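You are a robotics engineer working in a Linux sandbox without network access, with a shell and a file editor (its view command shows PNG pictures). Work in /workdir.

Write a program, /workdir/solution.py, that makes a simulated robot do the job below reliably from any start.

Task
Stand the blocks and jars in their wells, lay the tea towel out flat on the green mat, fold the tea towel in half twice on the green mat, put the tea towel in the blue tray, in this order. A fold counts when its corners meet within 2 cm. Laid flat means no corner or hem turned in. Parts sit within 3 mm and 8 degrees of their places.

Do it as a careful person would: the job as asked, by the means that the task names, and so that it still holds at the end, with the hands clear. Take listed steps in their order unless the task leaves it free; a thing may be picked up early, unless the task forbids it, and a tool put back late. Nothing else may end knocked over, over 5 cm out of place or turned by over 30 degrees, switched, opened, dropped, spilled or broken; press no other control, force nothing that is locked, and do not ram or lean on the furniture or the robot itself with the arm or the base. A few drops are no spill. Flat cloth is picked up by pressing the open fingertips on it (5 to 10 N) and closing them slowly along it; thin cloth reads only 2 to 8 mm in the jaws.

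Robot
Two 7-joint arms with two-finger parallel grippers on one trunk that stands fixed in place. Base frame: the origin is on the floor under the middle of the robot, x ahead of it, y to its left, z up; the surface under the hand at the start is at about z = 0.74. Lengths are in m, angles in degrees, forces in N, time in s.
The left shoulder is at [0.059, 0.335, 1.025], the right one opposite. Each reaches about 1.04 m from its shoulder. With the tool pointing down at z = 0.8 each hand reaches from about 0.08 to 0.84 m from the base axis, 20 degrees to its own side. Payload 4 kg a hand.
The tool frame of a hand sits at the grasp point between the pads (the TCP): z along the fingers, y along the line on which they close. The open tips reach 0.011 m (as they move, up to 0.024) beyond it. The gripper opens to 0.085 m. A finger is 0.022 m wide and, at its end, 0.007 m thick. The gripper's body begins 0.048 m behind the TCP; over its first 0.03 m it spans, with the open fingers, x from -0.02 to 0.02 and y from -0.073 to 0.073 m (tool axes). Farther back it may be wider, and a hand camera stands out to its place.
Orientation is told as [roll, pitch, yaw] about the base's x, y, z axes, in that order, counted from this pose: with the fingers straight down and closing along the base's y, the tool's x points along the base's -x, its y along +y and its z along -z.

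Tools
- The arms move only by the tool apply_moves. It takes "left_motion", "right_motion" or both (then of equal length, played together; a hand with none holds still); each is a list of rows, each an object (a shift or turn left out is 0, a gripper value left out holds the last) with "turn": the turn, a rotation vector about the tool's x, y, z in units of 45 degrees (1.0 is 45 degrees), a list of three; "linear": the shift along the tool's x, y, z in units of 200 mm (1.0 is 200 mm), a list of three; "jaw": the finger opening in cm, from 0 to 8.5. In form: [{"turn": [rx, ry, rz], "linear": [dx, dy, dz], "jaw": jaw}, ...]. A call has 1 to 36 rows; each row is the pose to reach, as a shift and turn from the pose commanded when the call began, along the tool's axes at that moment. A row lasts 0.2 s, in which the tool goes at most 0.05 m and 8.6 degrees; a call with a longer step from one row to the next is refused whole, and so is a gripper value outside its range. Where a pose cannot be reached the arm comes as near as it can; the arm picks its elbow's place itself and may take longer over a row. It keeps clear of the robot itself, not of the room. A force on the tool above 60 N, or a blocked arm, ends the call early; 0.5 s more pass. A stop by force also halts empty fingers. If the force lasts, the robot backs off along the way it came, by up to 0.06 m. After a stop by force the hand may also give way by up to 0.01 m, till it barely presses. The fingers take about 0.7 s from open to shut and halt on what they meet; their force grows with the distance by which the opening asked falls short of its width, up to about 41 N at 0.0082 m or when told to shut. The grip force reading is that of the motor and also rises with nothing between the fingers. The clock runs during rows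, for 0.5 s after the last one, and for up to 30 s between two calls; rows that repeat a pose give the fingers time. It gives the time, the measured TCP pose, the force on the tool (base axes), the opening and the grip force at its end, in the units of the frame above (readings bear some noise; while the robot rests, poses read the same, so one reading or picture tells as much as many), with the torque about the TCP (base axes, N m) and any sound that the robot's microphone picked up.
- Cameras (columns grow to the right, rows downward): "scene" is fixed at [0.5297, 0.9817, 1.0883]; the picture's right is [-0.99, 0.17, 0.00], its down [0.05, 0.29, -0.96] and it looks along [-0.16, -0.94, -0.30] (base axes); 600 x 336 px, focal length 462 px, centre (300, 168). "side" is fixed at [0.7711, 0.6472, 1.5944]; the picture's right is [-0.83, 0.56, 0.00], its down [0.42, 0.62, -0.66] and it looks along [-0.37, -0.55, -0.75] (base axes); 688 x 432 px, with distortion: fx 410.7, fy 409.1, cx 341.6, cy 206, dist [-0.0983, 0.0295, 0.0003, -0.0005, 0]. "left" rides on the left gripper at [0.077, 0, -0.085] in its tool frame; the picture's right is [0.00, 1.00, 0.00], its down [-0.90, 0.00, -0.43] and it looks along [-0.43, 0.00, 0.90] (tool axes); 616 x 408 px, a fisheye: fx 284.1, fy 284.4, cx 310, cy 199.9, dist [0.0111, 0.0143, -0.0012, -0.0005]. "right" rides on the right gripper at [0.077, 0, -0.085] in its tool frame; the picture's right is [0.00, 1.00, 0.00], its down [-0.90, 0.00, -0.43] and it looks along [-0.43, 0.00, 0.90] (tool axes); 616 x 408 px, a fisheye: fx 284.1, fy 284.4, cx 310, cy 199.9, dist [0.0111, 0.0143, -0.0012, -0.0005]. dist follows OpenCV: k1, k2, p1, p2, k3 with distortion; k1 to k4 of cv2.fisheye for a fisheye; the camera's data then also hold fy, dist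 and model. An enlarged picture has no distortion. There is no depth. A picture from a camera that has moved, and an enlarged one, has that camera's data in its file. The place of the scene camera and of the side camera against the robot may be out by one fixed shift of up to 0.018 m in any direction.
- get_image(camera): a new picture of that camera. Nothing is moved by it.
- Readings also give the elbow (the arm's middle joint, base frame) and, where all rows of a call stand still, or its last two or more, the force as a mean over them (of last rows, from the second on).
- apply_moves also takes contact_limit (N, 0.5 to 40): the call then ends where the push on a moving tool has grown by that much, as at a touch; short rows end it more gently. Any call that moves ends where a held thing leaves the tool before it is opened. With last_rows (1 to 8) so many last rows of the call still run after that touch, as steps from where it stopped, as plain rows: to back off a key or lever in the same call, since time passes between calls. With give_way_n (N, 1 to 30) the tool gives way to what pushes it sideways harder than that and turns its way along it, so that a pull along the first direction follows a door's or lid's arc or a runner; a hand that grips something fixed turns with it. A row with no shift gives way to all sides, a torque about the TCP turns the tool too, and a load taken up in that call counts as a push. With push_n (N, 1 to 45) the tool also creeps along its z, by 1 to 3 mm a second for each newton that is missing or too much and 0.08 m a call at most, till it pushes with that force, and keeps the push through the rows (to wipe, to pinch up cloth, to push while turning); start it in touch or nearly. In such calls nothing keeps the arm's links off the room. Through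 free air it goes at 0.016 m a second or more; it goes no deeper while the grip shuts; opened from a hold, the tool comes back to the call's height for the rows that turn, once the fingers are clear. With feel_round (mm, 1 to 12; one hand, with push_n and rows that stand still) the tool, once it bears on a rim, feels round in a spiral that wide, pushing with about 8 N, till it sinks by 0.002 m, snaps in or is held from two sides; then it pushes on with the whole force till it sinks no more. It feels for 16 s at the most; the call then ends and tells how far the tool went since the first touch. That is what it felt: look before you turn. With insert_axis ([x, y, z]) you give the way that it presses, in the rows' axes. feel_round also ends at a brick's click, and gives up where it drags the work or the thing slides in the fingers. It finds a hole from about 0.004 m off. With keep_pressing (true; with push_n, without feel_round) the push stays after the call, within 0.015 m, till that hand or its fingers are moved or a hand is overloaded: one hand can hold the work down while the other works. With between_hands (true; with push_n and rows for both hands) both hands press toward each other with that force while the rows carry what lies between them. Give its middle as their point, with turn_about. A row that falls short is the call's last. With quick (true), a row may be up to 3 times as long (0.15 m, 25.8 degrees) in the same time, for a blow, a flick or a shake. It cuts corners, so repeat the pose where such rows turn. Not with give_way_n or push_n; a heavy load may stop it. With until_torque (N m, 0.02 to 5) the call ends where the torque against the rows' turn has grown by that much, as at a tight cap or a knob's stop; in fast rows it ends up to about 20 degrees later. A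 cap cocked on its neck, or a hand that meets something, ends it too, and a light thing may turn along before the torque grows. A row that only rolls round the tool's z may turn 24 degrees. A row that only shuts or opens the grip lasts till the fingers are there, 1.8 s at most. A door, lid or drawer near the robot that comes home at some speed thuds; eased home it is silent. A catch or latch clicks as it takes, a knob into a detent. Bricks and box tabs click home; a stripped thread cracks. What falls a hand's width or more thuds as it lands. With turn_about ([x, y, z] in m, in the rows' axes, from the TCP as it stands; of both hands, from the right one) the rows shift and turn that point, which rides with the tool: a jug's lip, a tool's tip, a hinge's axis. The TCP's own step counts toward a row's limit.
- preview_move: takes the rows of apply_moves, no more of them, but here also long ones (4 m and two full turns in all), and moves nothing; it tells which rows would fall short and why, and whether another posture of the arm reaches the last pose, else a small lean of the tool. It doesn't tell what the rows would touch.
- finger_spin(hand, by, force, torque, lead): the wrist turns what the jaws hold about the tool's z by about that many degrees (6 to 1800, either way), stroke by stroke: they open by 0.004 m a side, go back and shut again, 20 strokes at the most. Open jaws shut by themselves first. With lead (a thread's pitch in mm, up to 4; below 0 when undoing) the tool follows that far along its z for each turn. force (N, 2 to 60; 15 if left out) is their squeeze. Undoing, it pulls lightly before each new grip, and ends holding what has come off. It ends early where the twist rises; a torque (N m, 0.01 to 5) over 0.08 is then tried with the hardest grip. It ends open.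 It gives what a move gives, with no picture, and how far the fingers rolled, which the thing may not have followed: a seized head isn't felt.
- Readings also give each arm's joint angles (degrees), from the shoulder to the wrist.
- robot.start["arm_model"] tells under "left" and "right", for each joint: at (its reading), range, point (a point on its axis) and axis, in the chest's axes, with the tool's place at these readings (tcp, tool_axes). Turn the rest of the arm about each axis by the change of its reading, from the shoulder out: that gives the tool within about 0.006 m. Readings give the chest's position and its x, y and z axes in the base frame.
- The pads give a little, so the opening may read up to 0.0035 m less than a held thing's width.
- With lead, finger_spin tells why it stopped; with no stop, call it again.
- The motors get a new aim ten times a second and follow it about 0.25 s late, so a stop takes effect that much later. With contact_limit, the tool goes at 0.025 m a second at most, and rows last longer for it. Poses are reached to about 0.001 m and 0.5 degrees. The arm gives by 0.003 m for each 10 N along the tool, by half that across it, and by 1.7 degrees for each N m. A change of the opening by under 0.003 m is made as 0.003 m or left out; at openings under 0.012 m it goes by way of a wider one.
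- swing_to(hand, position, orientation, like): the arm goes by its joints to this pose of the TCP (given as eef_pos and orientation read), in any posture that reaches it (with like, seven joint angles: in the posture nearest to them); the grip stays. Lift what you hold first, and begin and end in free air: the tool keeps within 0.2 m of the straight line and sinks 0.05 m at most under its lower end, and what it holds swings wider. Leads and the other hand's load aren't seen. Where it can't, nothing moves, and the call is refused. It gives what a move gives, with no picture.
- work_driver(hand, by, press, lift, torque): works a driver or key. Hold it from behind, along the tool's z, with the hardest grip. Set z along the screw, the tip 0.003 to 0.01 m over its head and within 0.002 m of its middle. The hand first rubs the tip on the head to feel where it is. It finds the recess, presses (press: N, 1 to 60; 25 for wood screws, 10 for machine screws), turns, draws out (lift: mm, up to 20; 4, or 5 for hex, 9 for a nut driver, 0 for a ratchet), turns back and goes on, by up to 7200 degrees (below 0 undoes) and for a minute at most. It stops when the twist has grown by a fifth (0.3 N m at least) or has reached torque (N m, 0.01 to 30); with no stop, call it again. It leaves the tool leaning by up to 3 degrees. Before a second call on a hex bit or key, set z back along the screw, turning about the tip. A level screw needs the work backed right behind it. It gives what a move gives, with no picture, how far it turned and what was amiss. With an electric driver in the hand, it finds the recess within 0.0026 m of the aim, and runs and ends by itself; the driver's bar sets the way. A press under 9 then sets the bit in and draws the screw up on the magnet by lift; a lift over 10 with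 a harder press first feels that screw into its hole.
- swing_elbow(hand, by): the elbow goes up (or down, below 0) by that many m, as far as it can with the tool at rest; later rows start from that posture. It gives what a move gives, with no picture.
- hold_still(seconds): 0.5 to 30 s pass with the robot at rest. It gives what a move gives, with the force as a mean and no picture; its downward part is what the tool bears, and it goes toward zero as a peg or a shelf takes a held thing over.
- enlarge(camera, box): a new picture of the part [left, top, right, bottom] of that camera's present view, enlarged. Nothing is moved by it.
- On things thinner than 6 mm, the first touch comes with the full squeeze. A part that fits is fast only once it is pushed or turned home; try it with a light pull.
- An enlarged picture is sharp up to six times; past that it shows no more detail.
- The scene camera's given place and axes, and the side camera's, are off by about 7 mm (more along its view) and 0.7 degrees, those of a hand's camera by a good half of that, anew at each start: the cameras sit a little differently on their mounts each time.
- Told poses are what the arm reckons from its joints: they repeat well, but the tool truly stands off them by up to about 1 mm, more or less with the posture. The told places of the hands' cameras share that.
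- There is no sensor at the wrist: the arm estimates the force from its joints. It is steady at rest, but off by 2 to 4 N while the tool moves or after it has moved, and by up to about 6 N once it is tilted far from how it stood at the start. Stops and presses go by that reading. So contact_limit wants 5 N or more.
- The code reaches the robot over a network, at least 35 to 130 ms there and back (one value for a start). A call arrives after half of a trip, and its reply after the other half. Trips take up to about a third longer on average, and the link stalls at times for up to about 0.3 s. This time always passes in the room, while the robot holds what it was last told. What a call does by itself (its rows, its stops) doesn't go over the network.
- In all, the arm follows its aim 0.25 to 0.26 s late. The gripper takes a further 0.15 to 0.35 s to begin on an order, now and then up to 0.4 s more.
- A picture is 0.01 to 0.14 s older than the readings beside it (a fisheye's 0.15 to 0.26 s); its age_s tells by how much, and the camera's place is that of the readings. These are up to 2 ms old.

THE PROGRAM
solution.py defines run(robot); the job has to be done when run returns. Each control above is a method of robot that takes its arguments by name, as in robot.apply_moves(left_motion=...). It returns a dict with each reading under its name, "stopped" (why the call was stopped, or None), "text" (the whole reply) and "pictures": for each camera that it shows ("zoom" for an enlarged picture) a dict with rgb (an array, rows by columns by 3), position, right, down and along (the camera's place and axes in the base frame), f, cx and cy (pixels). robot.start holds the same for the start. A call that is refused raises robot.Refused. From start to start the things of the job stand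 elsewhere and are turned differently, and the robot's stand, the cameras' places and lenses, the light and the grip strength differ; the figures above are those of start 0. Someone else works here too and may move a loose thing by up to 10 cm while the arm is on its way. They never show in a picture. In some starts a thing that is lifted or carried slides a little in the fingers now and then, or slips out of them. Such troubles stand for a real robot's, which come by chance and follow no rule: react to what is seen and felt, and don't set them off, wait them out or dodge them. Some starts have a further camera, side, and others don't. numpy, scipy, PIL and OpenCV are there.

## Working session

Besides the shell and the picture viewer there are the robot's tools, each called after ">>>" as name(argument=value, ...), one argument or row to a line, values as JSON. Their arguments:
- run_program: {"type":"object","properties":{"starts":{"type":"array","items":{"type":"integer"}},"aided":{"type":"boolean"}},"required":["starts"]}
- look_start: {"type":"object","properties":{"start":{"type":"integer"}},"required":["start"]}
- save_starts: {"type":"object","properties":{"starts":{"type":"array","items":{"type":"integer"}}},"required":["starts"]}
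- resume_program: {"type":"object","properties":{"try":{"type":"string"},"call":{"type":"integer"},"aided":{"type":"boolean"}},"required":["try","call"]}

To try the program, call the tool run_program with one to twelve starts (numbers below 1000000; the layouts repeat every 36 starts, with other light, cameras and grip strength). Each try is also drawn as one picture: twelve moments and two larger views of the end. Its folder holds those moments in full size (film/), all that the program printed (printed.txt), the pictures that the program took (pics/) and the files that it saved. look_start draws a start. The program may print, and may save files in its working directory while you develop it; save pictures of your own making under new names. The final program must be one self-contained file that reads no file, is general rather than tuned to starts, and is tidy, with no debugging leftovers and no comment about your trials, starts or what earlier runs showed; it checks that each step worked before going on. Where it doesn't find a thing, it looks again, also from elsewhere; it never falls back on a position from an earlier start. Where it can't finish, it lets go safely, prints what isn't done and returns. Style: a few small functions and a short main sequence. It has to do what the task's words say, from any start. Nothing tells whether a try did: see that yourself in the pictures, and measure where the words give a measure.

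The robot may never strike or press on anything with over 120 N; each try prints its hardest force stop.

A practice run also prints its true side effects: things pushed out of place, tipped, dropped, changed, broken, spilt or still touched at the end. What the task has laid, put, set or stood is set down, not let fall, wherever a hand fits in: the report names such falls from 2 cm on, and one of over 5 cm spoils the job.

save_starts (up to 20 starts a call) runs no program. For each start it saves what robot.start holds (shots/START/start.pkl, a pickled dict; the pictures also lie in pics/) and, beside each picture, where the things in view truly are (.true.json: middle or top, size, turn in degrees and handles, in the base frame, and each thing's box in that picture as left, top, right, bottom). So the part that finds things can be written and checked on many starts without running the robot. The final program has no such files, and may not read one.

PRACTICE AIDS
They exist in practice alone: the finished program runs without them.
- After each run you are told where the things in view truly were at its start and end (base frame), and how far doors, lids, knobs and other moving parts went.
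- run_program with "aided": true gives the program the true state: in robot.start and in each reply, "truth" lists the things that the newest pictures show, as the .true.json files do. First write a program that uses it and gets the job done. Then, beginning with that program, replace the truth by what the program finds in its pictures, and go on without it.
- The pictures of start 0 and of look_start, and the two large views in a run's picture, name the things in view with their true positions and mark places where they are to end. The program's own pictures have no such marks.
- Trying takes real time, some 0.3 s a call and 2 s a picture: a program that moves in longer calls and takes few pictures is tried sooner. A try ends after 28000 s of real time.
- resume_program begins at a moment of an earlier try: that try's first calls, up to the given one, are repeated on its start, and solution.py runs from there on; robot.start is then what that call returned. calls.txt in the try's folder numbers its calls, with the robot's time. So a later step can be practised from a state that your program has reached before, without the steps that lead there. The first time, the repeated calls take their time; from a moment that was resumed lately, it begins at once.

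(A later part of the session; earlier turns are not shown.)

```bash
cd /workdir; cat src/core.py src/main.py src/dev.py src/xlib.py src/e9.py src/e11.py; cat dg.sh
```

```text
"""Seat the printing blocks and ink jars, then flatten the tea towel, fold it twice and put it in the tray."""
from dataclasses import dataclass, field, replace
from itertools import product, takewhile

import cv2
import numpy as np
from scipy import ndimage
from scipy.optimize import least_squares
from scipy.spatial.distance import cdist, pdist
from scipy.spatial.transform import Rotation

HANDS = ("left", "right")
SIDE = {"left": 1, "right": -1}
OTHER = {"left": "right", "right": "left"}
SHOULDER = {"left": np.array([0.06, 0.33, 1.025]), "right": np.array([0.06, -0.33, 1.025])}
UPPER_ARM, FOREARM, HAND_LENGTH = 0.4208, 0.3143, 0.3095
FINGERS_DOWN = np.diag([-1.0, 1.0, -1.0])
UP = np.array([0.0, 0.0, 1.0])
TABLE_Z = 0.74
FREE_Z = 0.90
WIDE = 0.085


class Trouble(Exception):
    """A step did not work out."""


# ---------------------------------------------------------------- geometry

def unit(v):
    return np.asarray(v, float) / max(np.linalg.norm(v), 1e-12)


def heading(v):
    return float(np.degrees(np.arctan2(v[1], v[0])))


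def direction(degrees):
    return np.array([np.cos(np.radians(degrees)), np.sin(np.radians(degrees))])


def left_of(v):
    return np.array([-v[1], v[0]])


def at(xy, z):
    return np.array([xy[0], xy[1], z])


def wrap(angle, period=360.0):
    return (angle + period / 2) % period - period / 2


def turn(rotation_vector):
    return Rotation.from_rotvec(rotation_vector).as_matrix()


def about_z(degrees):
    return turn(UP * np.radians(degrees))


def leaning(lean):
    """The turn that swings the downward direction toward `lean` (x, y), by its length in degrees."""
    return turn(np.radians([lean[1], -lean[0], 0.0]))


def lean_of(downward):
    return unit(downward[:2]) * np.degrees(np.arccos(np.clip(-unit(downward)[2], -1, 1)))


# ---------------------------------------------------------------- the arms

@dataclass
class Pose:
    """A tool pose. The yaw is not wrapped, so a move between two poses winds the wrist the intended way."""
    pos: np.ndarray
    yaw: float
    lean: np.ndarray = field(default_factory=lambda: np.zeros(2))
    jaw: float = None

    @property
    def axes(self):
        return leaning(self.lean) @ about_z(self.yaw) @ FINGERS_DOWN

    def moved(self, shift, **changes):
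        return replace(self, pos=self.pos + shift, **changes)

    def toward(self, other, share):
        return Pose(self.pos + (other.pos - self.pos) * share, self.yaw + (other.yaw - self.yaw) * share,
                    self.lean + (other.lean - self.lean) * share, other.jaw)


def pose_from(pos, axes, near_yaw):
    lean = lean_of(axes[:, 2])
    yaw = heading((leaning(lean).T @ axes @ FINGERS_DOWN)[:, 0])
    return Pose(np.array(pos, float), near_yaw + wrap(yaw - near_yaw), lean)


def easy_yaw(hand, pos, yaw, period=180.0, near=None):
    """Of the yaws equal to `yaw` modulo `period`, one well inside the wrist's range (the nearest to `near`)."""
    middle = heading(np.asarray(pos)[:2] - SHOULDER[hand][:2]) - 180
    options = middle + wrap(yaw - middle, period) + period * np.arange(-6, 7)
    options = options[np.abs(options - middle) <= max(150, period / 2)]
    return float(options[np.argmin(np.abs(options - (middle if near is None else near)))])


def posture(hand, pose):
    """The wrist's distance from the shoulder and rough joint angles for a pose, with the elbow up."""
    to_wrist = pose.pos - HAND_LENGTH * pose.axes[:, 2] - SHOULDER[hand]
    span, azimuth = np.linalg.norm(to_wrist), heading(to_wrist)
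    shoulder_angle, wrist_angle = (np.degrees(np.arccos(np.clip((a * a + span * span - b * b) / (2 * a * span), -1, 1)))
                                   for a, b in ((UPPER_ARM, FOREARM), (FOREARM, UPPER_ARM)))
    upper_arm = np.degrees(np.arccos(to_wrist[2] / span)) - shoulder_angle
    elbow = shoulder_angle + wrist_angle
    forearm = at(direction(azimuth) * np.sin(np.radians(upper_arm + elbow)), np.cos(np.radians(upper_arm + elbow)))
    wrist = np.degrees(np.arccos(np.clip(forearm @ pose.axes[:, 2], -1, 1)))
    return span, [-SIDE[hand] * azimuth, upper_arm, 0.0, elbow, 0.0, wrist, SIDE[hand] * (azimuth - 180 - pose.yaw)]


def arm_margin(hand, pose):
    """How far, roughly in degrees, the joints stay from their awkward ends; below 0 the pose is out of easy reach."""
    span, joints = posture(hand, pose)
    return min((0.712 - span) * 400, (span - 0.262) * 400, joints[1] - 6, 112 - joints[5])


def reachable(hand, pose, way=None):
    """The pose, with the fingers leaning as far as its reach needs: along `way`, or else in line with the shoulder."""
    way = unit((pose.pos - SHOULDER[hand])[:2] if way is None else way)
    options = (replace(pose, lean=pose.lean + way * extra) for extra in sorted(range(-50, 62), key=abs))
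    return max(options, key=lambda option: min(arm_margin(hand, option), 0))


def tip_reach(opening):
    """How far the fingertips reach beyond the tool's point."""
    return 0.025 - 0.014 * (opening / WIDE) ** 2.6


def hand_boxes(pose, opening):
    """The corners of boxes round the two pads, the two fingers, the gripper's body and its camera."""
    tip, half = tip_reach(opening), opening / 2
    spans = [((-0.0115, 0.0115), (side * half, side * (half + 0.008)), (tip - 0.04, tip)) for side in (1, -1)]
    spans += [((-0.013, 0.013), (side * half, side * (half + 0.022)), (tip - 0.07, tip - 0.022)) for side in (1, -1)]
    spans += [((-0.035, 0.035), (-0.06, 0.06), (-0.16, -0.05)), ((0.05, 0.105), (-0.03, 0.03), (-0.13, -0.07))]
    return np.array([list(product(*span)) for span in spans]) @ pose.axes.T + pose.pos


class Arms:
    """The robot with its latest readings, driven by poses in the base frame."""

    def __init__(self, robot):
        self.robot = robot
        self.reading = robot.start
        self.yaw = {hand: 0.0 for hand in HANDS}

    def pose(self, hand):
        axes = Rotation.from_euler("xyz", self.reading[hand + "_orientation"], degrees=True).as_matrix()
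        return pose_from(self.reading[hand + "_eef_pos"], axes @ FINGERS_DOWN, self.yaw[hand])

    def width(self, hand):
        return self.reading[hand + "_width"]

    def force(self, hand):
        return np.array(self.reading[hand + "_ft_force"])

    def rest(self, seconds=0.5):
        self.reading = self.robot.hold_still(seconds=seconds)

    def play(self, paths, **options):
        """Runs one call of rows through the given poses; tells why it was stopped, if it was."""
        motions = {}
        for hand, path in paths.items():
            start = self.pose(hand)
            motions[hand + "_motion"] = [self.row(start, pose) for pose in path]
        try:
            self.reading = self.robot.apply_moves(**motions, **options)
        except self.robot.Refused as refusal:
            raise Trouble(f"a move was refused ({refusal})")
        for hand, path in paths.items():
            self.yaw[hand] = min(path, key=lambda pose: np.linalg.norm(pose.axes - self.pose(hand).axes)).yaw
        return self.reading["stopped"]

    @staticmethod
    def row(start, pose):
        row = {"linear": (start.axes.T @ (pose.pos - start.pos) / 0.2).tolist(),
               "turn": (Rotation.from_matrix(start.axes.T @ pose.axes).as_rotvec() / (np.pi / 4)).tolist()}
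        if pose.jaw is not None:
            row["jaw"] = float(np.clip(pose.jaw, 0, WIDE) * 100)
        return row

    def move(self, goals, step=0.045, **options):
        """Takes each hand through its poses in step with the other; tells why it was stopped, if it was."""
        legs = {hand: [self.pose(hand)] + (goal if isinstance(goal, list) else [goal]) for hand, goal in goals.items()}
        paths = {hand: [] for hand in legs}
        for i in range(1, max(map(len, legs.values()))):
            ends = {hand: (leg[min(i, len(leg)) - 1], leg[min(i, len(leg) - 1)]) for hand, leg in legs.items()}
            count = max(self.rows_between(a, b, step) for a, b in ends.values())
            for hand, (a, b) in ends.items():
                paths[hand] += [a.toward(b, (k + 1) / count) for k in range(count)]
        total = len(next(iter(paths.values())))
        size = int(np.ceil(total / np.ceil(total / 36)))
        for first in range(0, total, size):
            part = {hand: path[first:first + size] for hand, path in paths.items()}
            stopped = self.play(part, **options)
            if stopped:
                return stopped
            if any(self.rows_between(self.pose(hand), path[-1], 0.012, 4.0) > 1 for hand, path in part.items()):
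                return "fell short"
        return None

    @staticmethod
    def rows_between(a, b, step, degrees=8.2):
        angle = np.hypot(b.yaw - a.yaw, np.linalg.norm(b.lean - a.lean))
        stretch = 1 + 0.3 * np.sin(np.radians(max(np.linalg.norm(a.lean), np.linalg.norm(b.lean)) / 2))
        return max(1, int(np.ceil(np.linalg.norm(b.pos - a.pos) / step)), int(np.ceil(angle * stretch / degrees)))

    def go(self, goals, **options):
        """A move that has to arrive."""
        stopped = self.move(goals, **options)
        if stopped == "fell short" or (stopped and "left the tool" in stopped and all(self.width(hand) > 0.03 for hand in goals)):
            last = {hand: goal[-1] if isinstance(goal, list) else goal for hand, goal in goals.items()}
            stopped = self.move({hand: [reachable(hand, self.pose(hand)), goal] for hand, goal in last.items()}, **options)
        if stopped:
            raise Trouble(f"the arm did not arrive ({stopped})")

    def swing(self, hand, pose):
        """Takes a hand through free air to a pose, joint by joint, and leaves its elbow up."""
        angles = Rotation.from_matrix(pose.axes @ FINGERS_DOWN).as_euler("xyz", degrees=True)
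        try:
            self.reading = self.robot.swing_to(hand=hand, position=pose.pos.tolist(), orientation=angles.tolist(),
                                               like=[float(angle) for angle in posture(hand, pose)[1]])
        except self.robot.Refused:
            return self.go({hand: pose})
        self.yaw[hand] = pose.yaw
        if self.reading["stopped"]:
            raise Trouble(f"the arm did not arrive ({self.reading['stopped']})")

    def travel(self, hand, pose):
        """Takes a hand up, across in free air and down to a pose."""
        here = self.pose(hand)
        if here.pos[2] < FREE_Z - 0.01:
            self.go({hand: reachable(hand, replace(here, pos=at(here.pos, FREE_Z)))})
        self.swing(hand, reachable(hand, replace(pose, pos=at(pose.pos, max(pose.pos[2], FREE_Z)))))
        if pose.pos[2] < FREE_Z or (pose.jaw is not None and abs(pose.jaw - self.width(hand)) > 0.003):
            self.go({hand: pose})

    def set_jaws(self, widths):
        self.play({hand: [replace(self.pose(hand), jaw=width)] * 2 for hand, width in widths.items()})


# ---------------------------------------------------------------- the job

def run(robot):
    arms, to_do = Arms(robot), {"the blocks and jars": "not begun", "the tea towel": "not begun"}
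    try:
        eyes, mat = set_up_eyes(arms)
        for job, do in zip(list(to_do), (lambda: PartsWork(arms, eyes[HAND], mat).fill_wells(), lambda: TowelWork(arms, eyes, mat).finish())):
            try:
                do()
                del to_do[job]
            except Trouble as trouble:
                to_do[job] = trouble
        for hand in HANDS:
            park(arms, hand)
    except Trouble as trouble:
        print(f"Stopped: {trouble}.")
    print("\n".join(f"Not done: {job} ({reason})." for job, reason in to_do.items()) or "The job is done.")

# ======== dev only
import time, pickle, os, sys
def log(*a):
    with open('log.txt','a') as f: print(*[np.round(x,4).tolist() if isinstance(x,np.ndarray) else (round(x,4) if isinstance(x,float) else x) for x in a], file=f)
class Spy:
    def __init__(s, robot): s._r=robot; s.start=robot.start; s.Refused=robot.Refused; s.n=0
    def __getattr__(s, name):
        def f(**kw):
            t=time.time(); s.n+=1
            try: out=getattr(s._r,name)(**kw)
            except s.Refused as e:
                log('#',s.n,name,'REFUSED',e); raise
            extra=[l[:150] for l in out['text'].split('\n') if 'short' in l or 'sound' in l or 'felt' in l]
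            hs=[h for h in HANDS if h+'_motion' in kw or kw.get('hand')==h]
            st=' | '.join('%s %s %s F%s w%.4f g%.0f e%s'%(h[0],out[h+'_eef_pos'],out[h+'_orientation'],out[h+'_ft_force'],out[h+'_width'],out[h+'_grip_force'],np.round(out[h+'_elbow'],2).tolist()) for h in hs).replace(', ',' ')
            log('#',s.n,name if name!='apply_moves' else 'mv','%.0fs'%(time.time()-t),out.get('time_s') or '',st,(out.get('stopped') or '')[:70],extra or '')
            s.last=out
            return out
        return f
def start_arms(robot):
    a=Arms(Spy(robot))
    if 'left_eef_pos' not in robot.start or robot.start['time_s']>0:
        a.rest()
        for h,s in (('left',-1),('right',1)):
            az=heading(a.pose(h).pos[:2]-SHOULDER[h][:2]); a.yaw[h]=az-180+s*(-1)*0+ (a.reading[h+'_joint angles'][6]*s)
    return a
def truth_towel(a, cam='side'):
    o=a.robot.get_image(camera=cam)
    t=[t for t in o['truth'] if t['name']=='tea towel'][0]
    log('TOWEL',t['own_corners'],t['lies_open'],t['top_z']); return np.array(t['own_corners'])
def dbg_truth(w, tag=''):
    if 'truth' not in w.arms.robot.start: return
    o=w.arms.robot.get_image(camera='side' if 'side' in w.arms.robot.start['pictures'] else 'scene')
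    for t in o.get('truth',[]):
        if t['name']=='tea towel': log('TOWEL',tag,str((np.array(t['own_corners'])*1000).round().astype(int).tolist()).replace(', ',' '),t['lies_open'],t['top_z'])
def draw_towel(t):
    im=np.clip(t.top.rgb,0,255).astype(np.uint8)[...,::-1].copy(); px=lambda p: tuple(((p-t.top.corner)*1000).round().astype(int).tolist())
    cv2.polylines(im,[((t.rim-t.top.corner)*1000).round().astype(np.int32)],True,(255,0,255),1)
    for k in t.tips:
        cv2.circle(im,px(k.place),6,(0,0,255) if k.is_corner else (255,0,0),2); cv2.line(im,px(k.place),px(k.place+0.03*k.hem),(0,255,255),1)
    for a,b in filter(None,[t.long_hem(t.tips)]): cv2.line(im,px(a.place),px(b.place),(255,255,0),1)
    return im.transpose(1,0,2)[::-1,::-1][20:-10,50:-80].copy()
def dbg_towel(w,t):
    n=w.arms.robot.n; cv2.imwrite('t%03d.jpg'%n,draw_towel(t))
    log('SEE',n,'area %.2f'%(t.area/TOWEL_LONG/TOWEL_SHORT),'tips',[round(float(k.likeness),2) for k in t.tips],'motifs',len(t.motifs),'hems',[(round(h.fault*1000),round(h.length*1000)) for h in t.hems],'cut' if t.is_cut_off else '')
    for x in w.arms.robot.last.get('truth',[]):
        if x['name']=='tea towel':
            c=np.array(x['own_corners'])*1000; d=lambda i,j:int(np.linalg.norm(c[i]-c[j]))
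            log('TOWEL',str(c.round().astype(int).tolist()).replace(', ',' '),x['lies_open'],x['top_z'],'| 01',d(0,1),'23',d(2,3),'12',d(1,2),'30',d(3,0))
def draw_things(view,things):
    im=np.clip(view.rgb,0,255).astype(np.uint8)[...,::-1].copy(); im[view.clear<0.5]//=2
    for t in things:
        _,_,px,n=t.model.sighted(view,t.axes[None],t.place[None])
        for p,q in zip(px,n):
            d=left_of(q)*2; cv2.line(im,tuple(np.int32((p-d)*16).tolist()),tuple(np.int32((p+d)*16).tolist()),(255,0,0),1,cv2.LINE_AA,4)
    return im
def dbg_parts(w,tag,parts,views,prior=None):
    n=w.arms.robot.n; cv2.imwrite('p%03d_%s.jpg'%(n,tag),np.hstack([cv2.resize(draw_things(v,parts),(616,616)) for v in views]))
    T=[t for t in w.arms.robot.last.get('truth',[]) if 'ink' in t['name'] or t['name'].endswith('block')]
    pickle.dump(dict(views=[({k:v for k,v in x.picture.items() if k!='rgb'},) for x in views],mount=w.eye.mount,gain=w.eye.gain,tool=w.arms.pose(HAND).__dict__,width=w.arms.width(HAND),parts=[(p.kind.name,p.axes,p.place) for p in parts],holder=(w.holder.axes,w.holder.place),truth=T),open('p%03d_%s.pkl'%(n,tag),'wb'))
    if tag=='wells': return
    if not parts: log(tag,n,'nothing')
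    for p in parts:
        c=p.point([-0.0057*(p.kind.period==120)*-1,0,0.021 if p.kind.is_jar else 0.02]); s='%s %d %s tilt %.0f sc %.2f'%(tag,n,p.kind.name[:5],p.tilt,p.score(views))
        if T:
            q=min(T,key=lambda t:np.linalg.norm(t['centre']-c))
            s+=' | %s tilt %d d %s yaw %.1f'%(q['name'][:5],q['tilt'],((c-q['centre'])*1000).round(1).tolist(),wrap(heading(p.axes[:,0])-q['yaw'],30))
        if prior: A=w.arms.pose(HAND).axes; s+=' | slid %s %s'%((A.T@(p.point(UP*HEAD_HEIGHT)-prior.point(UP*HEAD_HEIGHT))*1000).round(1).tolist(),np.degrees(A.T@Rotation.from_matrix(p.axes@prior.axes.T).as_rotvec()).round(1).tolist())
        log(s)
def resumed(robot, r):
    import re, glob, json
    r='/workdir/runs/'+r; L=open(r+'/log.txt').read(); cals=re.findall(r'CAL (\[.*?\]) (\[.*?\])',L); b=eval(cals[0][1]); mat=Frame(np.array(b[3:5]),b[5])
    arms=start_arms(robot); robot.start['pictures']=dict(robot.start.get('pictures') or {})
    eyes={}; Z=sorted(glob.glob(r+'/pics/*zoom.png'))
    for h,(a,b),z in zip(HANDS,cals,(Z[0],Z[8])):
        o=arms.robot.get_image(camera=h); robot.start['pictures'][h]=o['pictures'][h]
        e=eyes[h]=Eye(arms,h); e.mount=np.r_[np.radians(eval(a)),eval(b)[:3]]
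        d={k:np.array(v) if isinstance(v,list) else v for k,v in json.load(open(z[:-4]+'.json')).items()}; d['rgb']=cv2.imread(z)[...,::-1].copy(); v=View(d); e.gain=MAT_COLOUR/np.median(v.rgb[green_patch(v)],0)
    if 'truth' in o: robot.start['truth']=o['truth']
    return arms,eyes,mat
RUN=int(os.path.basename(os.getcwd())[:3])
def dbg_now(self,tag):
    if 'truth' not in self.arms.robot.start: return
    for _ in range(2):
        for t in self.arms.robot.last.get('truth',[]):
            if t['name']=='tea towel': return log('NOW',tag,str((np.array(t['own_corners'])*1000).round().astype(int).tolist()).replace(', ',' '),t['top_z'],'hands',*[(self.arms.pose(h).pos*1000).round().astype(int).tolist() for h in HANDS])
        self.arms.robot.get_image(camera='scene')
def dbg_spots(w,view,px):
    im=np.clip(view.rgb,0,255).astype(np.uint8)[...,::-1].copy(); im[view.clear<0.5]//=2
    for p in px: cv2.circle(im,tuple(np.int32(p).tolist()),1,(255,0,255),-1)
    cv2.imwrite('b%03d.jpg'%w.arms.robot.n,im)
def dbg_side(w,tag,spot,half=0.12):
    if not VAR.get('pics'): return
    r=w.arms.robot
    if 'sc' not in r.__dict__: r.sc=r.get_image(camera='scene')['pictures']['scene']
    P=r.sc; d=np.array(spot)-P['position']; z=d@P['along']; u=P['cx']+P['f']*(d@P['right'])/z; v=P['cy']+P['f']*(d@P['down'])/z; h=half*P['f']/z
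    o=r.enlarge(camera='scene',box=[int(u-h),int(v-h*0.6),int(u+h),int(v+h*0.4)])
    im=o['pictures']['zoom']['rgb'][...,::-1].copy(); cv2.putText(im,tag,(5,25),0,0.9,(255,0,255),2); cv2.imwrite('s%03d.jpg'%r.n,im)
import re
START=int(os.getcwd().split('start')[-1])
def rel(self,tag):
    for _ in range(2):
        for t in self.arms.robot.last.get('truth',[]):
            if t['name']=='tea towel':
                c=np.array(t['own_corners'])*1000; m=c.mean(0); d=np.linalg.norm(c[:,None]-c,axis=2).max()
                return log('REL',tag,str((c-[m[0],m[1],741]).round().astype(int).tolist()).replace(', ',' '),'at',m[:2].round().astype(int).tolist(),'spread %.0f'%d,'w',*[round(self.arms.width(h)*1000,1) for h in HANDS])
        self.arms.robot.get_image(camera='scene')
def setup(robot,run='028'):
    log(VAR)
    arms,eyes,mat=resumed(robot,'%s_start%d'%(run,START))
    w=TowelWork.__new__(TowelWork); w.arms,w.eyes,w.mat,w.bed,w.square=arms,eyes,mat,mat,{}
    t=eval(re.search(r'TRAY (\[.*?\]) (\S+)',open('/workdir/runs/%s_start%d/log.txt'%(run,START)).read()).expand(r'(\1,\2)')); w.tray=Frame(np.array(t[0]),t[1])
    return w
def pinch2(self,pinches,steps,push):
    self.touch_down(pinches)
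    self.work_fingers(pinches,(1,1,1,*np.linspace(1,0,steps+1),0),push)
    if max(self.arms.width(hand) for hand in pinches) > 0.01: self.arms.rest()
    self.check_hold(pinches)
def across(self,towel,spot,w,insets):
    line=towel.frame()[1]
    return {hand: Pinch(towel.edge(spot,SIDE[hand]*line)-inset*SIDE[hand]*line,left_of(line),yaw,width=w) for hand,yaw,inset in zip(HANDS,(-90,-270),insets)}
def lefthand(self,z=0.76): return at(self.arms.pose('left').pos[:2]+[0,0.015],z)
def mid(self): return (self.arms.pose('left').pos+self.arms.pose('right').pos)/2
def look2(self):
    spot=mid(self)[:2]+[0.06,0]; park(self.arms,'right'); return Towel(self.eyes['left'].look(at(spot,TABLE_Z),self.mat.turn-180,0.40,38,11),self.mat,spot,TABLE_Z+0.004)
def H(self,towel,w=0.055,steps=16,push=7,insets=(0.016,0.016),lean=0):
    middle,line=towel.frame()
    row=towel.motifs[np.argsort(np.abs((towel.motifs-middle)@left_of(line)))[:3]].mean(0)
    log('row-middle',(row-middle)*1000)
    pinch2(self,across(self,towel,row+VAR.get('b',0)*self.mat.ahead,w,insets),steps,push); rel(self,'pinched'); dbg_side(self,'H pinched',lefthand(self),0.06)
    self.rise(0.17); self.arms.rest(); rel(self,'hang'); dbg_side(self,'H hang',lefthand(self,0.84),0.2)
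    lay(self,at(middle+[-0.04,0],0),0.15,lean)
def lay(self,end,hang,lean=0):
    way=-self.mat.ahead; end=end[:2]; L=np.array([lean,0.])
    self.carry([at(end-way*0.16,TABLE_Z+hang+0.035)],self.mat.left)
    self.carry([at(end-way*0.14,TABLE_Z+hang+0.01),at(end-way*0.08,TABLE_Z+0.03+hang*0.55),at(end-way*0.03,TOUCH_Z+0.03),at(end,TOUCH_Z+0.009)],self.mat.left,step=0.015,lean=L)
    rel(self,'down'); dbg_side(self,'down',lefthand(self)+[0.06,0,0],0.1)
    spot=lefthand(self)+[0.06,0,0]
    self.release(); rel(self,'off'); dbg_side(self,'off',spot,0.1)
def Tmid(self,towel,w=0.055,gap=0.012,steps=16,push=8,insets=(0.018,0.018)):
    middle,line=towel.frame(); out=left_of(line)
    e=towel.edge(middle,out)
    pinch2(self,across(self,towel,e-(gap+w/2)*out,w,insets),steps,push); rel(self,'T pinched'); dbg_side(self,'T pinched',lefthand(self),0.06)
    self.rise(0.14); self.arms.rest(); rel(self,'T hang'); dbg_side(self,'T hang',lefthand(self,0.84),0.17)
    lay(self,at(e-(gap+w/2)*out,0),0.158-gap-w)
def edge2(self,towel,side,over,w,inset=0.016,tilt=0,lean=3.5):
    middle,line=towel.frame(); outward=-side*left_of(line); P={}
    for hand,yaw in (("left",-90),("right",-270)):
        end=towel.edge(towel.edge(middle,outward)-0.03*outward,SIDE[hand]*line)
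        e=towel.edge(end-inset*SIDE[hand]*line,outward)
        P[hand]=Pinch(e-(over+w/2)*outward,-outward,yaw,-outward*w/2,width=w,lean=-lean*outward*(over<0),tilt=tilt)
    return P,outward
def iron(self,hems,outward,back=0.045,push=4,sweep=0.06):
    P={h:Pinch(e-back*outward,outward,y,width=0.002) for (h,e),y in zip(hems.items(),(-90,-270))}
    poses={h:reachable(h,Pose(at(p.middle,TOUCH_Z+0.011),self.arms.pose(h).yaw,jaw=0.0),self.mat.left) for h,p in P.items()}
    self.arms.go({h:p.moved(0.04*UP) for h,p in poses.items()}); self.arms.set_jaws({h:0.0 for h in HANDS}); self.arms.go(poses,step=0.01)
    self.arms.play({h:[self.arms.pose(h).moved(at(outward*sweep/2*s,0),jaw=sweep*s) for s in (0,0,0,0,*np.linspace(0,1,9))] for h in HANDS},push_n=push)
    self.rise(0.05)
def C(self,towel,side,over,w,short=0.008,low=0.012,tilt=0,push=7):
    spot=at(towel.middle+0.11*self.mat.left,0.75)
    P,outward=edge2(self,towel,side,over,w,tilt=tilt); pinch2(self,P,13,push)
    dbg_side(self,'pinched',lefthand(self),0.06); rel(self,'pinched')
    starts={hand:self.arms.pose(hand) for hand in HANDS}
    hems={hand:towel.edge(pose.pos[:2],-outward) for hand,pose in starts.items()}
    spans={hand:hems[hand]+(over+w+short)*outward-pose.pos[:2] for hand,pose in starts.items()}
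    top=0.158-over-w-0.012
    def arc(*shares):
        self.arms.go({hand:[reachable(hand,replace(pose,pos=at(pose.pos[:2]+s*spans[hand],TOUCH_Z+0.003+top*np.sin(np.pi*s)**0.9+low*s),lean=np.zeros(2))) for s in shares] for hand,pose in starts.items()},step=0.015)
    arc(0.05,0.1,0.16,0.22,0.3,0.4,0.5,0.6,0.7,0.8,0.9,0.95,1)
    view=spot-at(outward*0.09,0)
    dbg_side(self,'down',view,0.1); rel(self,'down')
    self.arms.play({hand:[self.arms.pose(hand).moved(at(-outward*shift,0),jaw=jaw) for shift,jaw in ((0,0.01),(0,0.025),(0.002,0.045),(0.005,0.065),(0.008,0.08),(0.008,0.08))] for hand in HANDS})
    dbg_side(self,'open',view,0.1); rel(self,'open')
    self.rise(0.05); rel(self,'off'); dbg_side(self,'off',view,0.1)
    iron(self,hems,-outward); rel(self,'ironed'); dbg_side(self,'ironed',view,0.1)
def T2(self,towel,side,over,w,push=8,inset=0.02,tilt=0,lean=7):
    P,outward=edge2(self,towel,side,over,w,inset,tilt,lean); pinch2(self,P,16,push)
    rel(self,'T pinched'); dbg_side(self,'T pinched',lefthand(self),0.06)
    end=mid(self); hang=0.158-over-w
    self.rise(0.14); self.arms.rest(); rel(self,'T hang'); dbg_side(self,'T hang',lefthand(self,0.84),0.17)
    end=end[:2]-outward*0.03
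    self.carry([at(end-outward*0.13,TABLE_Z+hang+0.035)],self.mat.left)
    self.carry([at(end-outward*0.11,TABLE_Z+hang+0.01),at(end-outward*0.07,TABLE_Z+0.03+hang*0.55),at(end-outward*0.03,TOUCH_Z+0.03),at(end,TOUCH_Z+0.009)],self.mat.left,step=0.015)
    spot=lefthand(self)-at(outward*0.03,0); rel(self,'down'); dbg_side(self,'down',spot,0.1)
    self.arms.play({hand:[self.arms.pose(hand).moved(at(outward*shift,0),jaw=jaw) for shift,jaw in ((0,0.01),(0.004,0.025),(0.01,0.045),(0.016,0.065),(0.022,0.08),(0.022,0.08))] for hand in HANDS})
    self.rise(0.05); rel(self,'off'); dbg_side(self,'off',spot,0.1)

def dbg_x(w,tag,half=0.1,z=0.76):
    if 'truth' in w.arms.robot.start: rel(w,tag)
    dbg_side(w,tag,lefthand(w,z),half) if w.arms.pose('left').pos[2]<min(0.85,w.arms.pose('right').pos[2]+0.05) else dbg_side(w,tag,at(w.arms.pose('right').pos[:2]+[0,0.02],z),half*1.5)
def dbg_rel(w,tag):
    if 'truth' in w.arms.robot.start: rel(w,tag)
def dbg_tray(top,ev,tray,shift):
    im=np.clip(top.rgb,0,255).astype(np.uint8)[...,::-1].copy(); e=cv2.cvtColor(np.uint8(127+100*ev),cv2.COLOR_GRAY2BGR)
    for I in (im,e):
        cv2.polylines(I,[np.int32([(tray.place(a*TRAY_SIZE[0]/2,b*TRAY_SIZE[1]/2)+shift-top.corner)*1000 for a,b in ((1,1),(1,-1),(-1,-1),(-1,1))])],True,(255,0,255),1)
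    log('tray shift',shift*1000); cv2.imwrite('y%d.jpg'%len([f for f in os.listdir('.') if f[0]=='y']),np.hstack([I.transpose(1,0,2)[::-1,::-1] for I in (im,e)]))
def dbg_1(w,tag):
    if 'truth' not in w.arms.robot.start: return
    if tag=='hang': w.arms.rest(0.5)
    P=[w.arms.pose(h).pos for h in HANDS]
    for _ in range(2):
        T=[t for t in w.arms.robot.last.get('truth',[]) if t['name']=='tea towel']
        if T: break
        w.arms.robot.get_image(camera='scene')
    if T:
        c=np.array(T[0]['own_corners']); out=[]
        if tag=='pinched': w.pairs=[sorted(p,key=lambda j:-c[j,1]) for p in sorted([(0,1),(3,2)],key=lambda p:-c[list(p),0].mean())]
        for p,(a,b),h in zip(P,w.pairs,HANDS): out.append('%s %s w%.1f g%.0f'%(*[str(((c[k]-p)*1000).round().astype(int).tolist()).replace(', ',' ') for k in (a,b)],w.arms.width(h)*1000,w.arms.reading[h+'_grip_force']))
        log('F1',tag,' | '.join(out))
    if tag=='pinched':
        for p in P: dbg_side(w,tag,p-[0,0,0.005],0.05)
    if tag=='hang': dbg_side(w,tag,mid(w)-[0,0,0.16],0.27)
VAR=dict(steps=16,tries=2,bias=-0.0005,pics=1,out=0.036,over=0.004)
def run(robot):
    arms=start_arms(robot); log(VAR)
    try:
        eyes,mat=set_up_eyes(arms)
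        global SEARCH_SPOTS
        try: PartsWork(arms,eyes['left'],mat).fill_wells()
        except Trouble as e: log('PARTS FAILED',e)
        except Exception as e:
            import traceback; log(traceback.format_exc()[-700:]); arms.set_jaws({'left':0.05})
        log('== PARTS'); TowelWork(arms,eyes,mat).finish(); log('== DONE')
    except Exception as e:
        import traceback; log(traceback.format_exc()[-500:])
VAR=dict(steps=7,waste=2,tries=1,bias=0.0005,pics=1,out=0.036,over=0.004,jam=0.0095,w1=0.043)
def run(robot):
    arms=start_arms(robot); log(VAR)
    try:
        eyes,mat=set_up_eyes(arms)
        log('== PARTS'); TowelWork(arms,eyes,mat).finish(); log('== DONE')
    except Exception as e:
        import traceback; log(traceback.format_exc()[-500:])
cd /workdir; date +%T; for d in runs/$1_*; do echo -n "${d: -3} "; grep '^==' $d/log.txt | cut -c4- | tr '\n' ' '; echo; grep -E '^REL checked|^REL T off|^shape|^gap|^TROUBLE|Trouble:|Error|FAILED|^skew' $d/log.txt | sed -e 's/ w [0-9. ]*$//' -e 's/^REL //' -e 's/\(\.[0-9]\)[0-9]*/\1/g' -e 's/\.0\b//g' -e 's/, / /g' | cut -c1-120 | awk '/^(shape|gap|skew)/{printf " %s",$0;next}{printf "\n   %s",$0}'; echo; grep '^tray shift' $d/log.txt | sed 's/tray shift//;s/\(\.[0-9]\)[0-9]*/\1/g' | tr '\n' ' '; echo; done | grep -v '^$'
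```

```bash
cd /workdir; sed -n 280,602p src/towel.py
```

```text
    thickest: float = WIDE


def edge_pinch(edge, inward, yaw, width, thickest):
    """One finger pins the layers while the other, set on the mat beside their edge, pushes them all up against it."""
    return Pinch(edge + (width / 2 - EDGE_GAP) * inward, inward, yaw, inward * width / 2, width, lean=2.3 * inward, tilt=2.0,
                 thickest=thickest)


def pinches_on_far_edge(towel):
    middle, line = towel.frame()
    outward = -left_of(line)
    ends = {hand: towel.edge(towel.edge(middle, outward) - 0.03 * outward, SIDE[hand] * line) for hand in HANDS}
    return {hand: edge_pinch(towel.edge(ends[hand] - EDGE_INSET * SIDE[hand] * line, outward), -outward, yaw, PINCH, most)
            for hand, yaw, most in zip(HANDS, (-90, -270), (0.0072, WIDE))}


def stroke(middle, outward, yaw, layers):
    """One finger pins the cloth while the other sweeps away from it, over whatever is turned back."""
    return Pinch(middle, outward, yaw, -0.007 * outward, 0.014, lean=2 * outward, level=TABLE_Z + 0.002 * layers)


def corner_pinch(tip):
    """One finger pins the hem while the other sweeps the corner up against it."""
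    middle = tip.place + (PINCH / 2 + 0.006) * tip.hem + 0.011 * tip.side
    return Pinch(middle, tip.hem, shift=tip.hem * PINCH / 2, hem=tip.hem)


def tip_pinch(place, inward):
    return Pinch(place + (PINCH / 2 + 0.006) * inward, inward, hem=inward)


def count_since(done, ends, *steps):
    """How many of the given steps have been done since the last one that is among `ends`."""
    return sum(step in steps for step in takewhile(lambda step: step not in ends, reversed(done)))


class TowelWork:
    def __init__(self, arms, eyes, mat):
        self.arms, self.eyes, self.mat = arms, eyes, mat
        self.tray = self.find_tray()
        self.bed = Frame(mat.place(0, np.clip(self.tray_edge + 0.015 + TOWEL_LONG / 2, 0, 0.036)), mat.turn)
        self.square, self.led = {}, None

    @property
    def tray_edge(self):
        """How far to the left of the mat's middle the tray reaches."""
        return max(self.mat.local(self.tray.place(end * TRAY_SIZE[0] / 2, TRAY_SIZE[1] / 2))[1] for end in (1, -1))

    def find_tray(self):
        park(self.arms, "left")
        for ahead, left in ((-0.06, -0.40), (-0.06, -0.52), (-0.06, -0.28), (0.08, -0.40), (-0.18, -0.40)):
            spot = self.mat.place(ahead, left)
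            tray = tray_in(self.eyes["right"].look(at(spot, TRAY_TOP), -180, 0.38, 40), spot)
            if tray:
                return tray
        raise Trouble("the blue tray was not found")

    def gap_to_tray(self, place):
        return (np.abs(self.tray.local(place)) - TRAY_SIZE / 2).max()

    def look(self, hand, spot, z=TABLE_Z + 0.002):
        towel = Towel(self.eyes[hand].look(at(spot, TABLE_Z), self.mat.turn - 180, 0.40, 38, 11), self.mat, spot, z)
        dbg_towel(self, towel)
        return towel

    def survey(self):
        """Sees the whole towel, wherever on the table it lies."""
        def look(spot):
            hand = "right" if self.gap_to_tray(spot) < 0.03 else "left"
            park(self.arms, OTHER[hand])
            return self.look(hand, spot)

        for spot in (self.mat.middle, self.tray.middle, self.mat.place(0.25), self.mat.place(0, 0.15)):
            try:
                towel = look(spot)
                return look(towel.middle) if towel.is_cut_off else towel
            except Trouble:
                continue
        raise Trouble("the towel was not found")

    def touch_pose(self, hand, pinch):
        """The pose in which the fingertips just meet the cloth, clear of the tray's rim."""
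        yaw = easy_yaw(hand, pinch.middle, heading(pinch.way) + 90, near=pinch.yaw)
        gap = min(self.gap_to_tray(pinch.middle + end * (pinch.width / 2 + 0.008) * pinch.way) for end in (1, -1))
        point = at(pinch.middle + self.tray.left * max(0.012 - gap, 0), pinch.level)
        if self.gap_to_tray(pinch.middle) < 0:
            point = at(pinch.middle, TRAY_FLOOR + 0.008)
        pose = Pose(point + (tip_reach(pinch.width) + 0.0005) * UP, yaw, pinch.lean, pinch.width)
        pose = reachable(hand, pose, left_of(pinch.way))
        sideways = pose.lean - (pose.lean @ pinch.way) * pinch.way
        rise = 0.0001 * np.linalg.norm(pose.lean) + 0.0005 * abs(pose.lean @ pinch.way)
        return pose.moved(at(0.0002 * sideways - 0.02 * pose.axes[:2, 2], rise))

    def is_clear_of_rim(self, pose, pinch):
        gaps = [self.gap_to_tray(pose.pos[:2] + end * (pinch.width / 2 + 0.008) * pinch.way) for end in (1, -1)]
        return min(gaps) > 0.008 or max(gaps) < -0.025

    def can_reach(self, pinches):
        poses = {hand: self.touch_pose(hand, pinch) for hand, pinch in pinches.items()}
        return all(arm_margin(hand, pose) > -4 and self.is_clear_of_rim(pose, pinches[hand]) for hand, pose in poses.items())

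    def touch_down(self, pinches):
        poses = {hand: self.touch_pose(hand, pinch) for hand, pinch in pinches.items()}
        if not all(self.is_clear_of_rim(pose, pinches[hand]) for hand, pose in poses.items()):
            raise Trouble("the tray's rim is in the way")
        for hand in sorted(poses, key=lambda hand: hand != "left"):
            if pinches[hand].hem is not None:
                self.square[hand] = poses[hand].yaw - wrap(heading(pinches[hand].hem) - heading(-SIDE[hand] * self.mat.left))
            self.arms.travel(hand, reachable(hand, poses[hand].moved(0.06 * UP)))
        self.arms.go({hand: pose.moved(0.01 * UP) for hand, pose in poses.items()})
        self.arms.move(poses, step=0.005)

    def work_fingers(self, pinches, shares, push):
        """Closes or spreads the fingertips along the cloth; a share is the opening as a part of the pinch's width."""
        def row(pose, pinch, share):
            done = shares[0] - share
            return pose.moved(at(pinch.shift * done, 0), jaw=pinch.width * share, lean=pose.lean + pinch.way * pinch.tilt * done)

        return self.arms.play({hand: [row(self.arms.pose(hand), pinch, share) for share in shares]
                               for hand, pinch in pinches.items()}, push_n=push)

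    def shut(self, pinches, share, steps):
        for _ in range(3):
            if not self.work_fingers(pinches, (share, share, *np.linspace(share, 0, steps + 1), 0), 7):
                break
            share = min(max(self.arms.width(hand) / pinch.width for hand, pinch in pinches.items()), 1.0)
        if max(self.arms.width(hand) for hand in pinches) > 0.004:
            self.arms.rest()

    def pinch(self, pinches, steps=3):
        """A layer that lies crosswise in the jaws leaves the others loose; it drops back when the jaws open."""
        self.touch_down(pinches)
        self.shut(pinches, 1.0, steps)
        for _ in range(2):
            jammed = {hand: pinch for hand, pinch in pinches.items() if self.arms.width(hand) > pinch.thickest}
            if jammed:
                was = [round(self.arms.width(hand) * 1000, 1) for hand in jammed]
                dbg_x(self, 'jam', 0.06)
                self.work_fingers(jammed, (0, 0.3, 0.5, 0.7, 0.88, 0.88), 7)
                dbg_x(self, 'eased', 0.06)
                self.shut(jammed, 0.88, steps)
                log('chew', list(jammed), was, [round(self.arms.width(hand) * 1000, 1) for hand in jammed])
        self.check_hold(pinches)

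    def sweep(self, strokes, spread):
        self.touch_down(strokes)
        self.work_fingers(strokes, (1, 1, 1, *np.linspace(1, spread, int(3 * spread))), 7)
        self.rise(0.06, strokes)

    def check_hold(self, hands):
        for hand in hands:
            if self.arms.width(hand) < 0.0009:
                raise Trouble(f"the {hand} hand has no cloth")

    def rise(self, height, hands=HANDS):
        self.arms.go({hand: reachable(hand, self.arms.pose(hand).moved(height * UP)) for hand in hands}, step=0.03)

    def release(self, hands=HANDS):
        self.arms.set_jaws({hand: 0.035 for hand in hands})
        self.rise(0.06, hands)

    def carry(self, middles, line, span=None, step=0.03, lean=np.zeros(2)):
        """Takes both hands through the middle points, on `line` (from right to left); `span` also squares them up."""
        poses = {hand: self.arms.pose(hand) for hand in HANDS}
        between = poses["left"].pos - poses["right"].pos
        half = at(line, 0) * (span or min(np.linalg.norm(between), 0.42)) / 2
        yaws = self.square if span else {hand: pose.yaw + wrap(heading(line) - heading(between))
                                         for hand, pose in poses.items()}
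        self.arms.go({hand: [reachable(hand, Pose(middle + SIDE[hand] * half, yaws[hand], lean)) for middle in middles]
                      for hand in HANDS}, step=step)
        self.check_hold(HANDS)

    def stretch(self, line, most, slack):
        """Moves the hands apart till the cloth between them is taut, and back by `slack`."""
        def apart(by):
            return {hand: self.arms.pose(hand).moved(at(line, 0) * SIDE[hand] * by / 2) for hand in HANDS}

        self.arms.move(apart(most), step=0.004, contact_limit=5)
        log('taut', float(np.linalg.norm(self.arms.pose('left').pos-self.arms.pose('right').pos)))
        self.arms.move(apart(-slack))

    def drape(self, end, way, line, hang, travel, span=None, lean=np.zeros(2), lead=0.03):
        """Lets what hangs from both hands trail onto the table, the hands going along `way` to `end`."""
        start, top = end - way * travel, TABLE_Z + hang + 0.025
        here = (self.arms.pose("left").pos + self.arms.pose("right").pos) / 2
        self.carry(np.linspace(at((here[:2] + 2 * start) / 3, top + 0.02), at(start, top), 3), line, span, lean=lean)
        if span:
            self.stretch(line, 0.48 - span, 0.01)
        else:
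            self.arms.rest()
        slope = np.linspace(at(start + way * lead, top - 0.03), at(end - way * 0.03, TOUCH_Z + 0.028), 6)
        self.carry([*slope, at(end, TOUCH_Z + 0.009)], line, step=0.02, lean=lean)

    def trail(self, hand, hang):
        """Hangs the towel from one hand, at most `hang` long, and trails it onto the mat toward that hand's side."""
        ahead = np.clip(0.47 - self.mat.middle[0], -0.07, 0.05)

        def stations(*places):
            return {hand: [reachable(hand, Pose(at(self.bed.place(ahead, SIDE[hand] * left), TABLE_Z + hang + rise), self.square[hand]))
                           for left, rise in places]}

        self.rise(0.1, [hand])
        self.arms.go(stations((-0.12, -0.2), (-0.12, -0.08), (-0.12, 0.04)), step=0.035)
        self.arms.rest(1.0)
        self.arms.go(stations((-0.07, -0.01), (0.06, -0.11), (0.20, -0.21)), step=0.022)
        self.check_hold([hand])

    def take_tail(self, hand):
        """Takes the end of the towel that trails from the other hand."""
        towel = self.look(hand, self.mat.place(self.mat.local(self.arms.pose(OTHER[hand]).pos[:2])[0], SIDE[hand] * 0.08))
        tail = towel.rim[np.argmax(SIDE[hand] * towel.rim @ self.mat.left)]
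        if SIDE[hand] * self.bed.local(tail)[1] < -0.08:
            raise Trouble("the towel does not hang out")
        tips = [tip for tip in towel.corners if np.linalg.norm(tip.place - tail) < 0.03]
        if tips and -SIDE[hand] * tips[0].hem @ self.mat.left > 0.3:
            self.pinch({hand: corner_pinch(tips[0])})
        else:
            nearby = towel.mask & (np.linalg.norm(towel.top.xy - tail, axis=2) < 0.06)
            self.pinch({hand: tip_pinch(tail, unit(towel.top.xy[nearby].mean(0) - tail))})
        self.rise(0.12, [hand])

    def holds_on(self, towel, tips):
        """For each tip within reach, the best first: the hand, its pinch and the side of the hem that the cloth is on."""
        holds = []
        for tip in [*tips, *(Tip(towel.middle, way, way, 0.0) for way in (self.mat.left, -self.mat.left))]:
            if tip.is_corner:
                hand = "left" if tip.hem @ self.mat.left < 0 else "right"
                side = np.sign(left_of(tip.hem) @ tip.side) * SIDE[hand]
                holds.append((9 + tip.likeness + 0.1 * side, hand, corner_pinch(tip), side, True))
            hand = "left" if self.bed.local(tip.place)[1] > 0 else "right"
            merit = np.linalg.norm(tip.place - towel.middle) + 0.05 * tip.likeness
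            holds.append((merit, hand, tip_pinch(tip.place, unit(tip.hem + tip.side)), -1, False))
        holds = [hold for _, *hold in sorted(holds, key=lambda hold: -hold[0])]
        return [hold for hold in holds if self.can_reach({hold[0]: hold[1]})] or holds

    def pull_out(self, hand, pinch, side, is_corner):
        """Draws the towel out between a tip and the end that hangs lowest from it, and lays it down so.

        From a corner that is the diagonal, and if the corner's long hem comes to lie on top, that is taken next."""
        way = side * self.mat.ahead
        park(self.arms, OTHER[hand])
        self.pinch({hand: pinch})
        self.trail(hand, 0.51 if is_corner else 0.45)
        self.take_tail(OTHER[hand])
        end = self.bed.place(max(0.2, 0.7 - self.mat.middle[0]) if side > 0 else -0.14)
        self.drape(end, way, self.mat.left, 0.25, 0.36, 0.36 if is_corner else 0.28)
        self.release([OTHER[hand]])
        spot = end - 0.16 * way - SIDE[hand] * 0.05 * self.mat.left
        ear = self.look(OTHER[hand], spot).ear(self.arms.pose(hand).pos[:2], -way) if is_corner else None
        if ear:
            self.pinch({OTHER[hand]: corner_pinch(ear)})
            self.lay_out(-way)
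            self.smooth_corners()
        else:
            self.release([hand])

    def lay_out(self, way):
        """Lays the towel on the mat by the long hem that the hands hold, that hem leading along `way`."""
        self.led = way
        self.rise(0.08)
        away = way @ self.mat.ahead > 0
        end = self.bed.middle + way * (TOWEL_SHORT / 2 + (0.012 if away else -0.008))
        room = end[0] - 0.21 if away else 0.86 - end[0]
        end = end + way * max(0.41 - room, 0)
        self.drape(end, way, self.mat.left, 0.335, np.clip(room, 0.41, 0.46), 0.29)

    def smooth_corners(self):
        """Lets go of the hem's corners with the fingertips pressed on them, and strokes them out sideways."""
        wipe = [(0, 0), (0, 0), (0.5, 0), (1, 0), *((1, shift) for shift in np.linspace(0, 0.03, 6))]
        self.arms.play({hand: [self.arms.pose(hand).moved(at(SIDE[hand] * self.mat.left * shift, 0), jaw=PINCH * share)
                               for share, shift in wipe] for hand in HANDS}, push_n=4)
        self.rise(0.06)

    def lay_by_hem(self, left, right, turn_over=False):
        """Lifts the towel by a long hem and lays it anew. Turning it over leaves that hem loosely folded back."""
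        self.pinch({"left": corner_pinch(left), "right": corner_pinch(right)})
        outward = self.mat.ahead * np.sign(left_of(left.place - right.place) @ (left.side + right.side))
        self.lay_out(-outward if turn_over else outward)
        if turn_over:
            self.release()
        else:
            self.smooth_corners()

    def wipe(self, towel, hem):
        """Sweeps open what is turned in at a hem's worst spot."""
        edge = towel.nearest(hem.worst)
        outward = unit(hem.worst - edge)
        along = left_of(outward)
        hand = "left" if self.bed.local(hem.worst)[1] > 0 else "right"
        park(self.arms, OTHER[hand])
        start = edge - (min(hem.fault, 0.042) + 0.024) * outward + 0.015 * (unit(towel.middle - edge) @ along) * along
        self.sweep({hand: stroke(start, outward, -180, 1)}, 6)

    def shifts_for(self, hem):
        """How both ends of a hem have to go, sideways and outward, to lie taut in their places on the mat."""
        way = self.mat.ahead * np.sign(hem.outward @ self.mat.ahead)
        goal = self.bed.middle + way * max(TOWEL_SHORT / 2 - 0.003, *((tip.place - self.bed.middle) @ way + 0.003 for tip in hem.ends))
        return [goal + SIDE[hand] * self.mat.left * (TOWEL_LONG / 2 + 0.003) - tip.place for hand, tip in zip(HANDS, hem.ends)]

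    def slide(self, hem):
        """Presses on both ends of a hem and draws it taut and to its place; the rest of the towel follows."""
        presses = {hand: Pinch(tip.place + 0.034 * tip.hem + 0.014 * tip.side, tip.hem, width=0.04) for hand, tip in zip(HANDS, hem.ends)}
        self.touch_down(presses)
        shifts, paths = self.shifts_for(hem), {}
        shares = (0, 0, *np.linspace(0, 1, min(2 + int(max(map(np.linalg.norm, shifts)) / 0.006), 30)))
        for (hand, press), shift in zip(presses.items(), shifts):
            here, goal = self.arms.pose(hand), self.touch_pose(hand, replace(press, middle=press.middle + shift))
            paths[hand] = [here.toward(replace(goal, yaw=here.yaw, jaw=None), share) for share in shares]
        self.arms.play(paths, push_n=5)
        self.rise(0.06)

    def is_on_bed(self, hem):
        return hem.length > TOWEL_LONG - 0.01 and all(
            (np.abs(self.mat.local(tip.place)) < MAT_SIZE / 2 - 0.002).all() and abs(self.bed.local(tip.place)[1]) < TOWEL_LONG / 2 + 0.014
            for tip in hem.ends)

    def can_lay_by(self, ends):
        return bool(ends) and self.can_reach(dict(zip(HANDS, map(corner_pinch, ends))))

    def next_step(self, towel, done):
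        """Names what the towel needs next to lie flat on the mat, with the action for it; None if it lies so."""
        hems = sorted(towel.hems, key=lambda hem: hem.fault)
```

```bash
cd /workdir; ls runs | tail -60 | tr '\n' ' '; for r in 084 085 086; do for d in runs/${r}_*; do echo "${d: -12} $(grep -E '^END|^REL T |^TRAY' $d/log.txt | sed -e 's/^REL //' | awk '/^END/{printf " | END %s %s w%.1f",$2,$3,$4} /^T /{for(i=1;i<=NF;i++) if($i=="spread") printf " %s:%s",$2,$(i+1)}')"; done; done
```

```text
073_start202 073_start206 073_start210 074_start115 075_start115 076_start115 077_start115 078_start115 079_start115 080_start115 081_start115 082_start115 083_start218 083_start224 083_start226 083_start229 083_start230 083_start231 083_start236 083_start237 083_start238 083_start242 083_start245 083_start247 084_start248 084_start249 084_start250 084_start251 084_start252 084_start253 084_start254 084_start255 084_start256 084_start257 084_start258 084_start259 085_start248 085_start253 085_start261 085_start263 085_start264 085_start269 085_start271 085_start274 085_start275 085_start279 085_start280 085_start282 086_start226 086_start242 086_start245 086_start248 086_start249 086_start251 086_start253 086_start255 086_start259 086_start261 086_start264 086_start274 084_start248  pinched:178 rim:154 down:15 off:15
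084_start249  pinched:16 rim:15 down:14 off:14
084_start250 
084_start251  pinched:14 rim:14 down:11 off:11
084_start252  pinched:13 rim:12 down:16 off:16
084_start253  pinched:12 rim:14 down:58 off:57
084_start254  pinched:37 rim:35 down:33 off:33
084_start255  pinched:13 rim:13 down:12 off:12
084_start256 
084_start257 
084_start258  pinched:15 rim:11 down:26 off:25
084_start259  pinched:15 rim:15 down:16 off:16
085_start248  pinched:13 rim:14 down:18 off:18
085_start253  pinched:17 rim:10 down:22 off:22
085_start261  pinched:19 rim:98 down:110 off:110
085_start263 
085_start264  pinched:15 rim:13 down:20 off:19
085_start269 
085_start271  pinched:13 rim:13 down:14 off:13
085_start274  pinched:12 rim:12 down:13 off:13
085_start275 
085_start279  pinched:31 rim:31 down:24 off:24
085_start280 
085_start282 
086_start226  | END 0.0 0.076 w6.0 pinched:33 up:33 | END 0.02 0.044 w4.8 pinched:32 up:32 | END 0.012 0.056 w7.2 pinched:33 rim:32 down:14 off:14
086_start242  | END 0.02 0.044 w4.8 pinched:21 up:21 | END 0.012 0.056 w3.5 pinched:21 up:19 | END 0.0 0.076 w7.2 pinched:17 rim:17 down:18 off:14
086_start245  | END 0.02 0.044 w4.8 pinched:13 up:14 | END 0.012 0.056 w4.4 pinched:13 up:14 | END 0.0 0.076 w9.2 pinched:13 | END -0.01 0.056 w7.5 pinched:15 rim:15 down:26 off:26
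086_start248  | END 0.02 0.044 w8.4 pinched:13 up:12 | END 0.012 0.056 w6.6 pinched:12 up:12 | END 0.0 0.076 w5.3 pinched:12 rim:13 down:32 off:31
086_start249  | END 0.012 0.056 w8.4 pinched:15 up:16 | END 0.0 0.076 w6.0 pinched:16 up:16 | END 0.02 0.044 w3.6 pinched:18 rim:18 down:35 off:34
086_start251  | END 0.02 0.044 w7.7 pinched:13 up:13 | END 0.012 0.056 w3.5 pinched:12 up:13 | END 0.0 0.076 w6.3 pinched:12 rim:14 down:24 off:24
086_start253  | END 0.0 0.076 w8.6 pinched:15 up:15 | END 0.02 0.044 w6.2 pinched:16 up:15 | END 0.012 0.056 w4.3 pinched:32 rim:138 down:157
086_start255 
086_start259  | END 0.0 0.076 w8.6 pinched:16 up:16 | END 0.02 0.044 w3.1 pinched:33 up:40 | END 0.012 0.056 w8.2 pinched:34 rim:38 down:58 off:58
086_start261 
086_start264  | END 0.012 0.056 w8.4 pinched:13 up:13 | END 0.0 0.076 w7.6 pinched:13 up:12 | END 0.02 0.044 w6.3 pinched:13 rim:13 down:69 off:68
086_start274 
```

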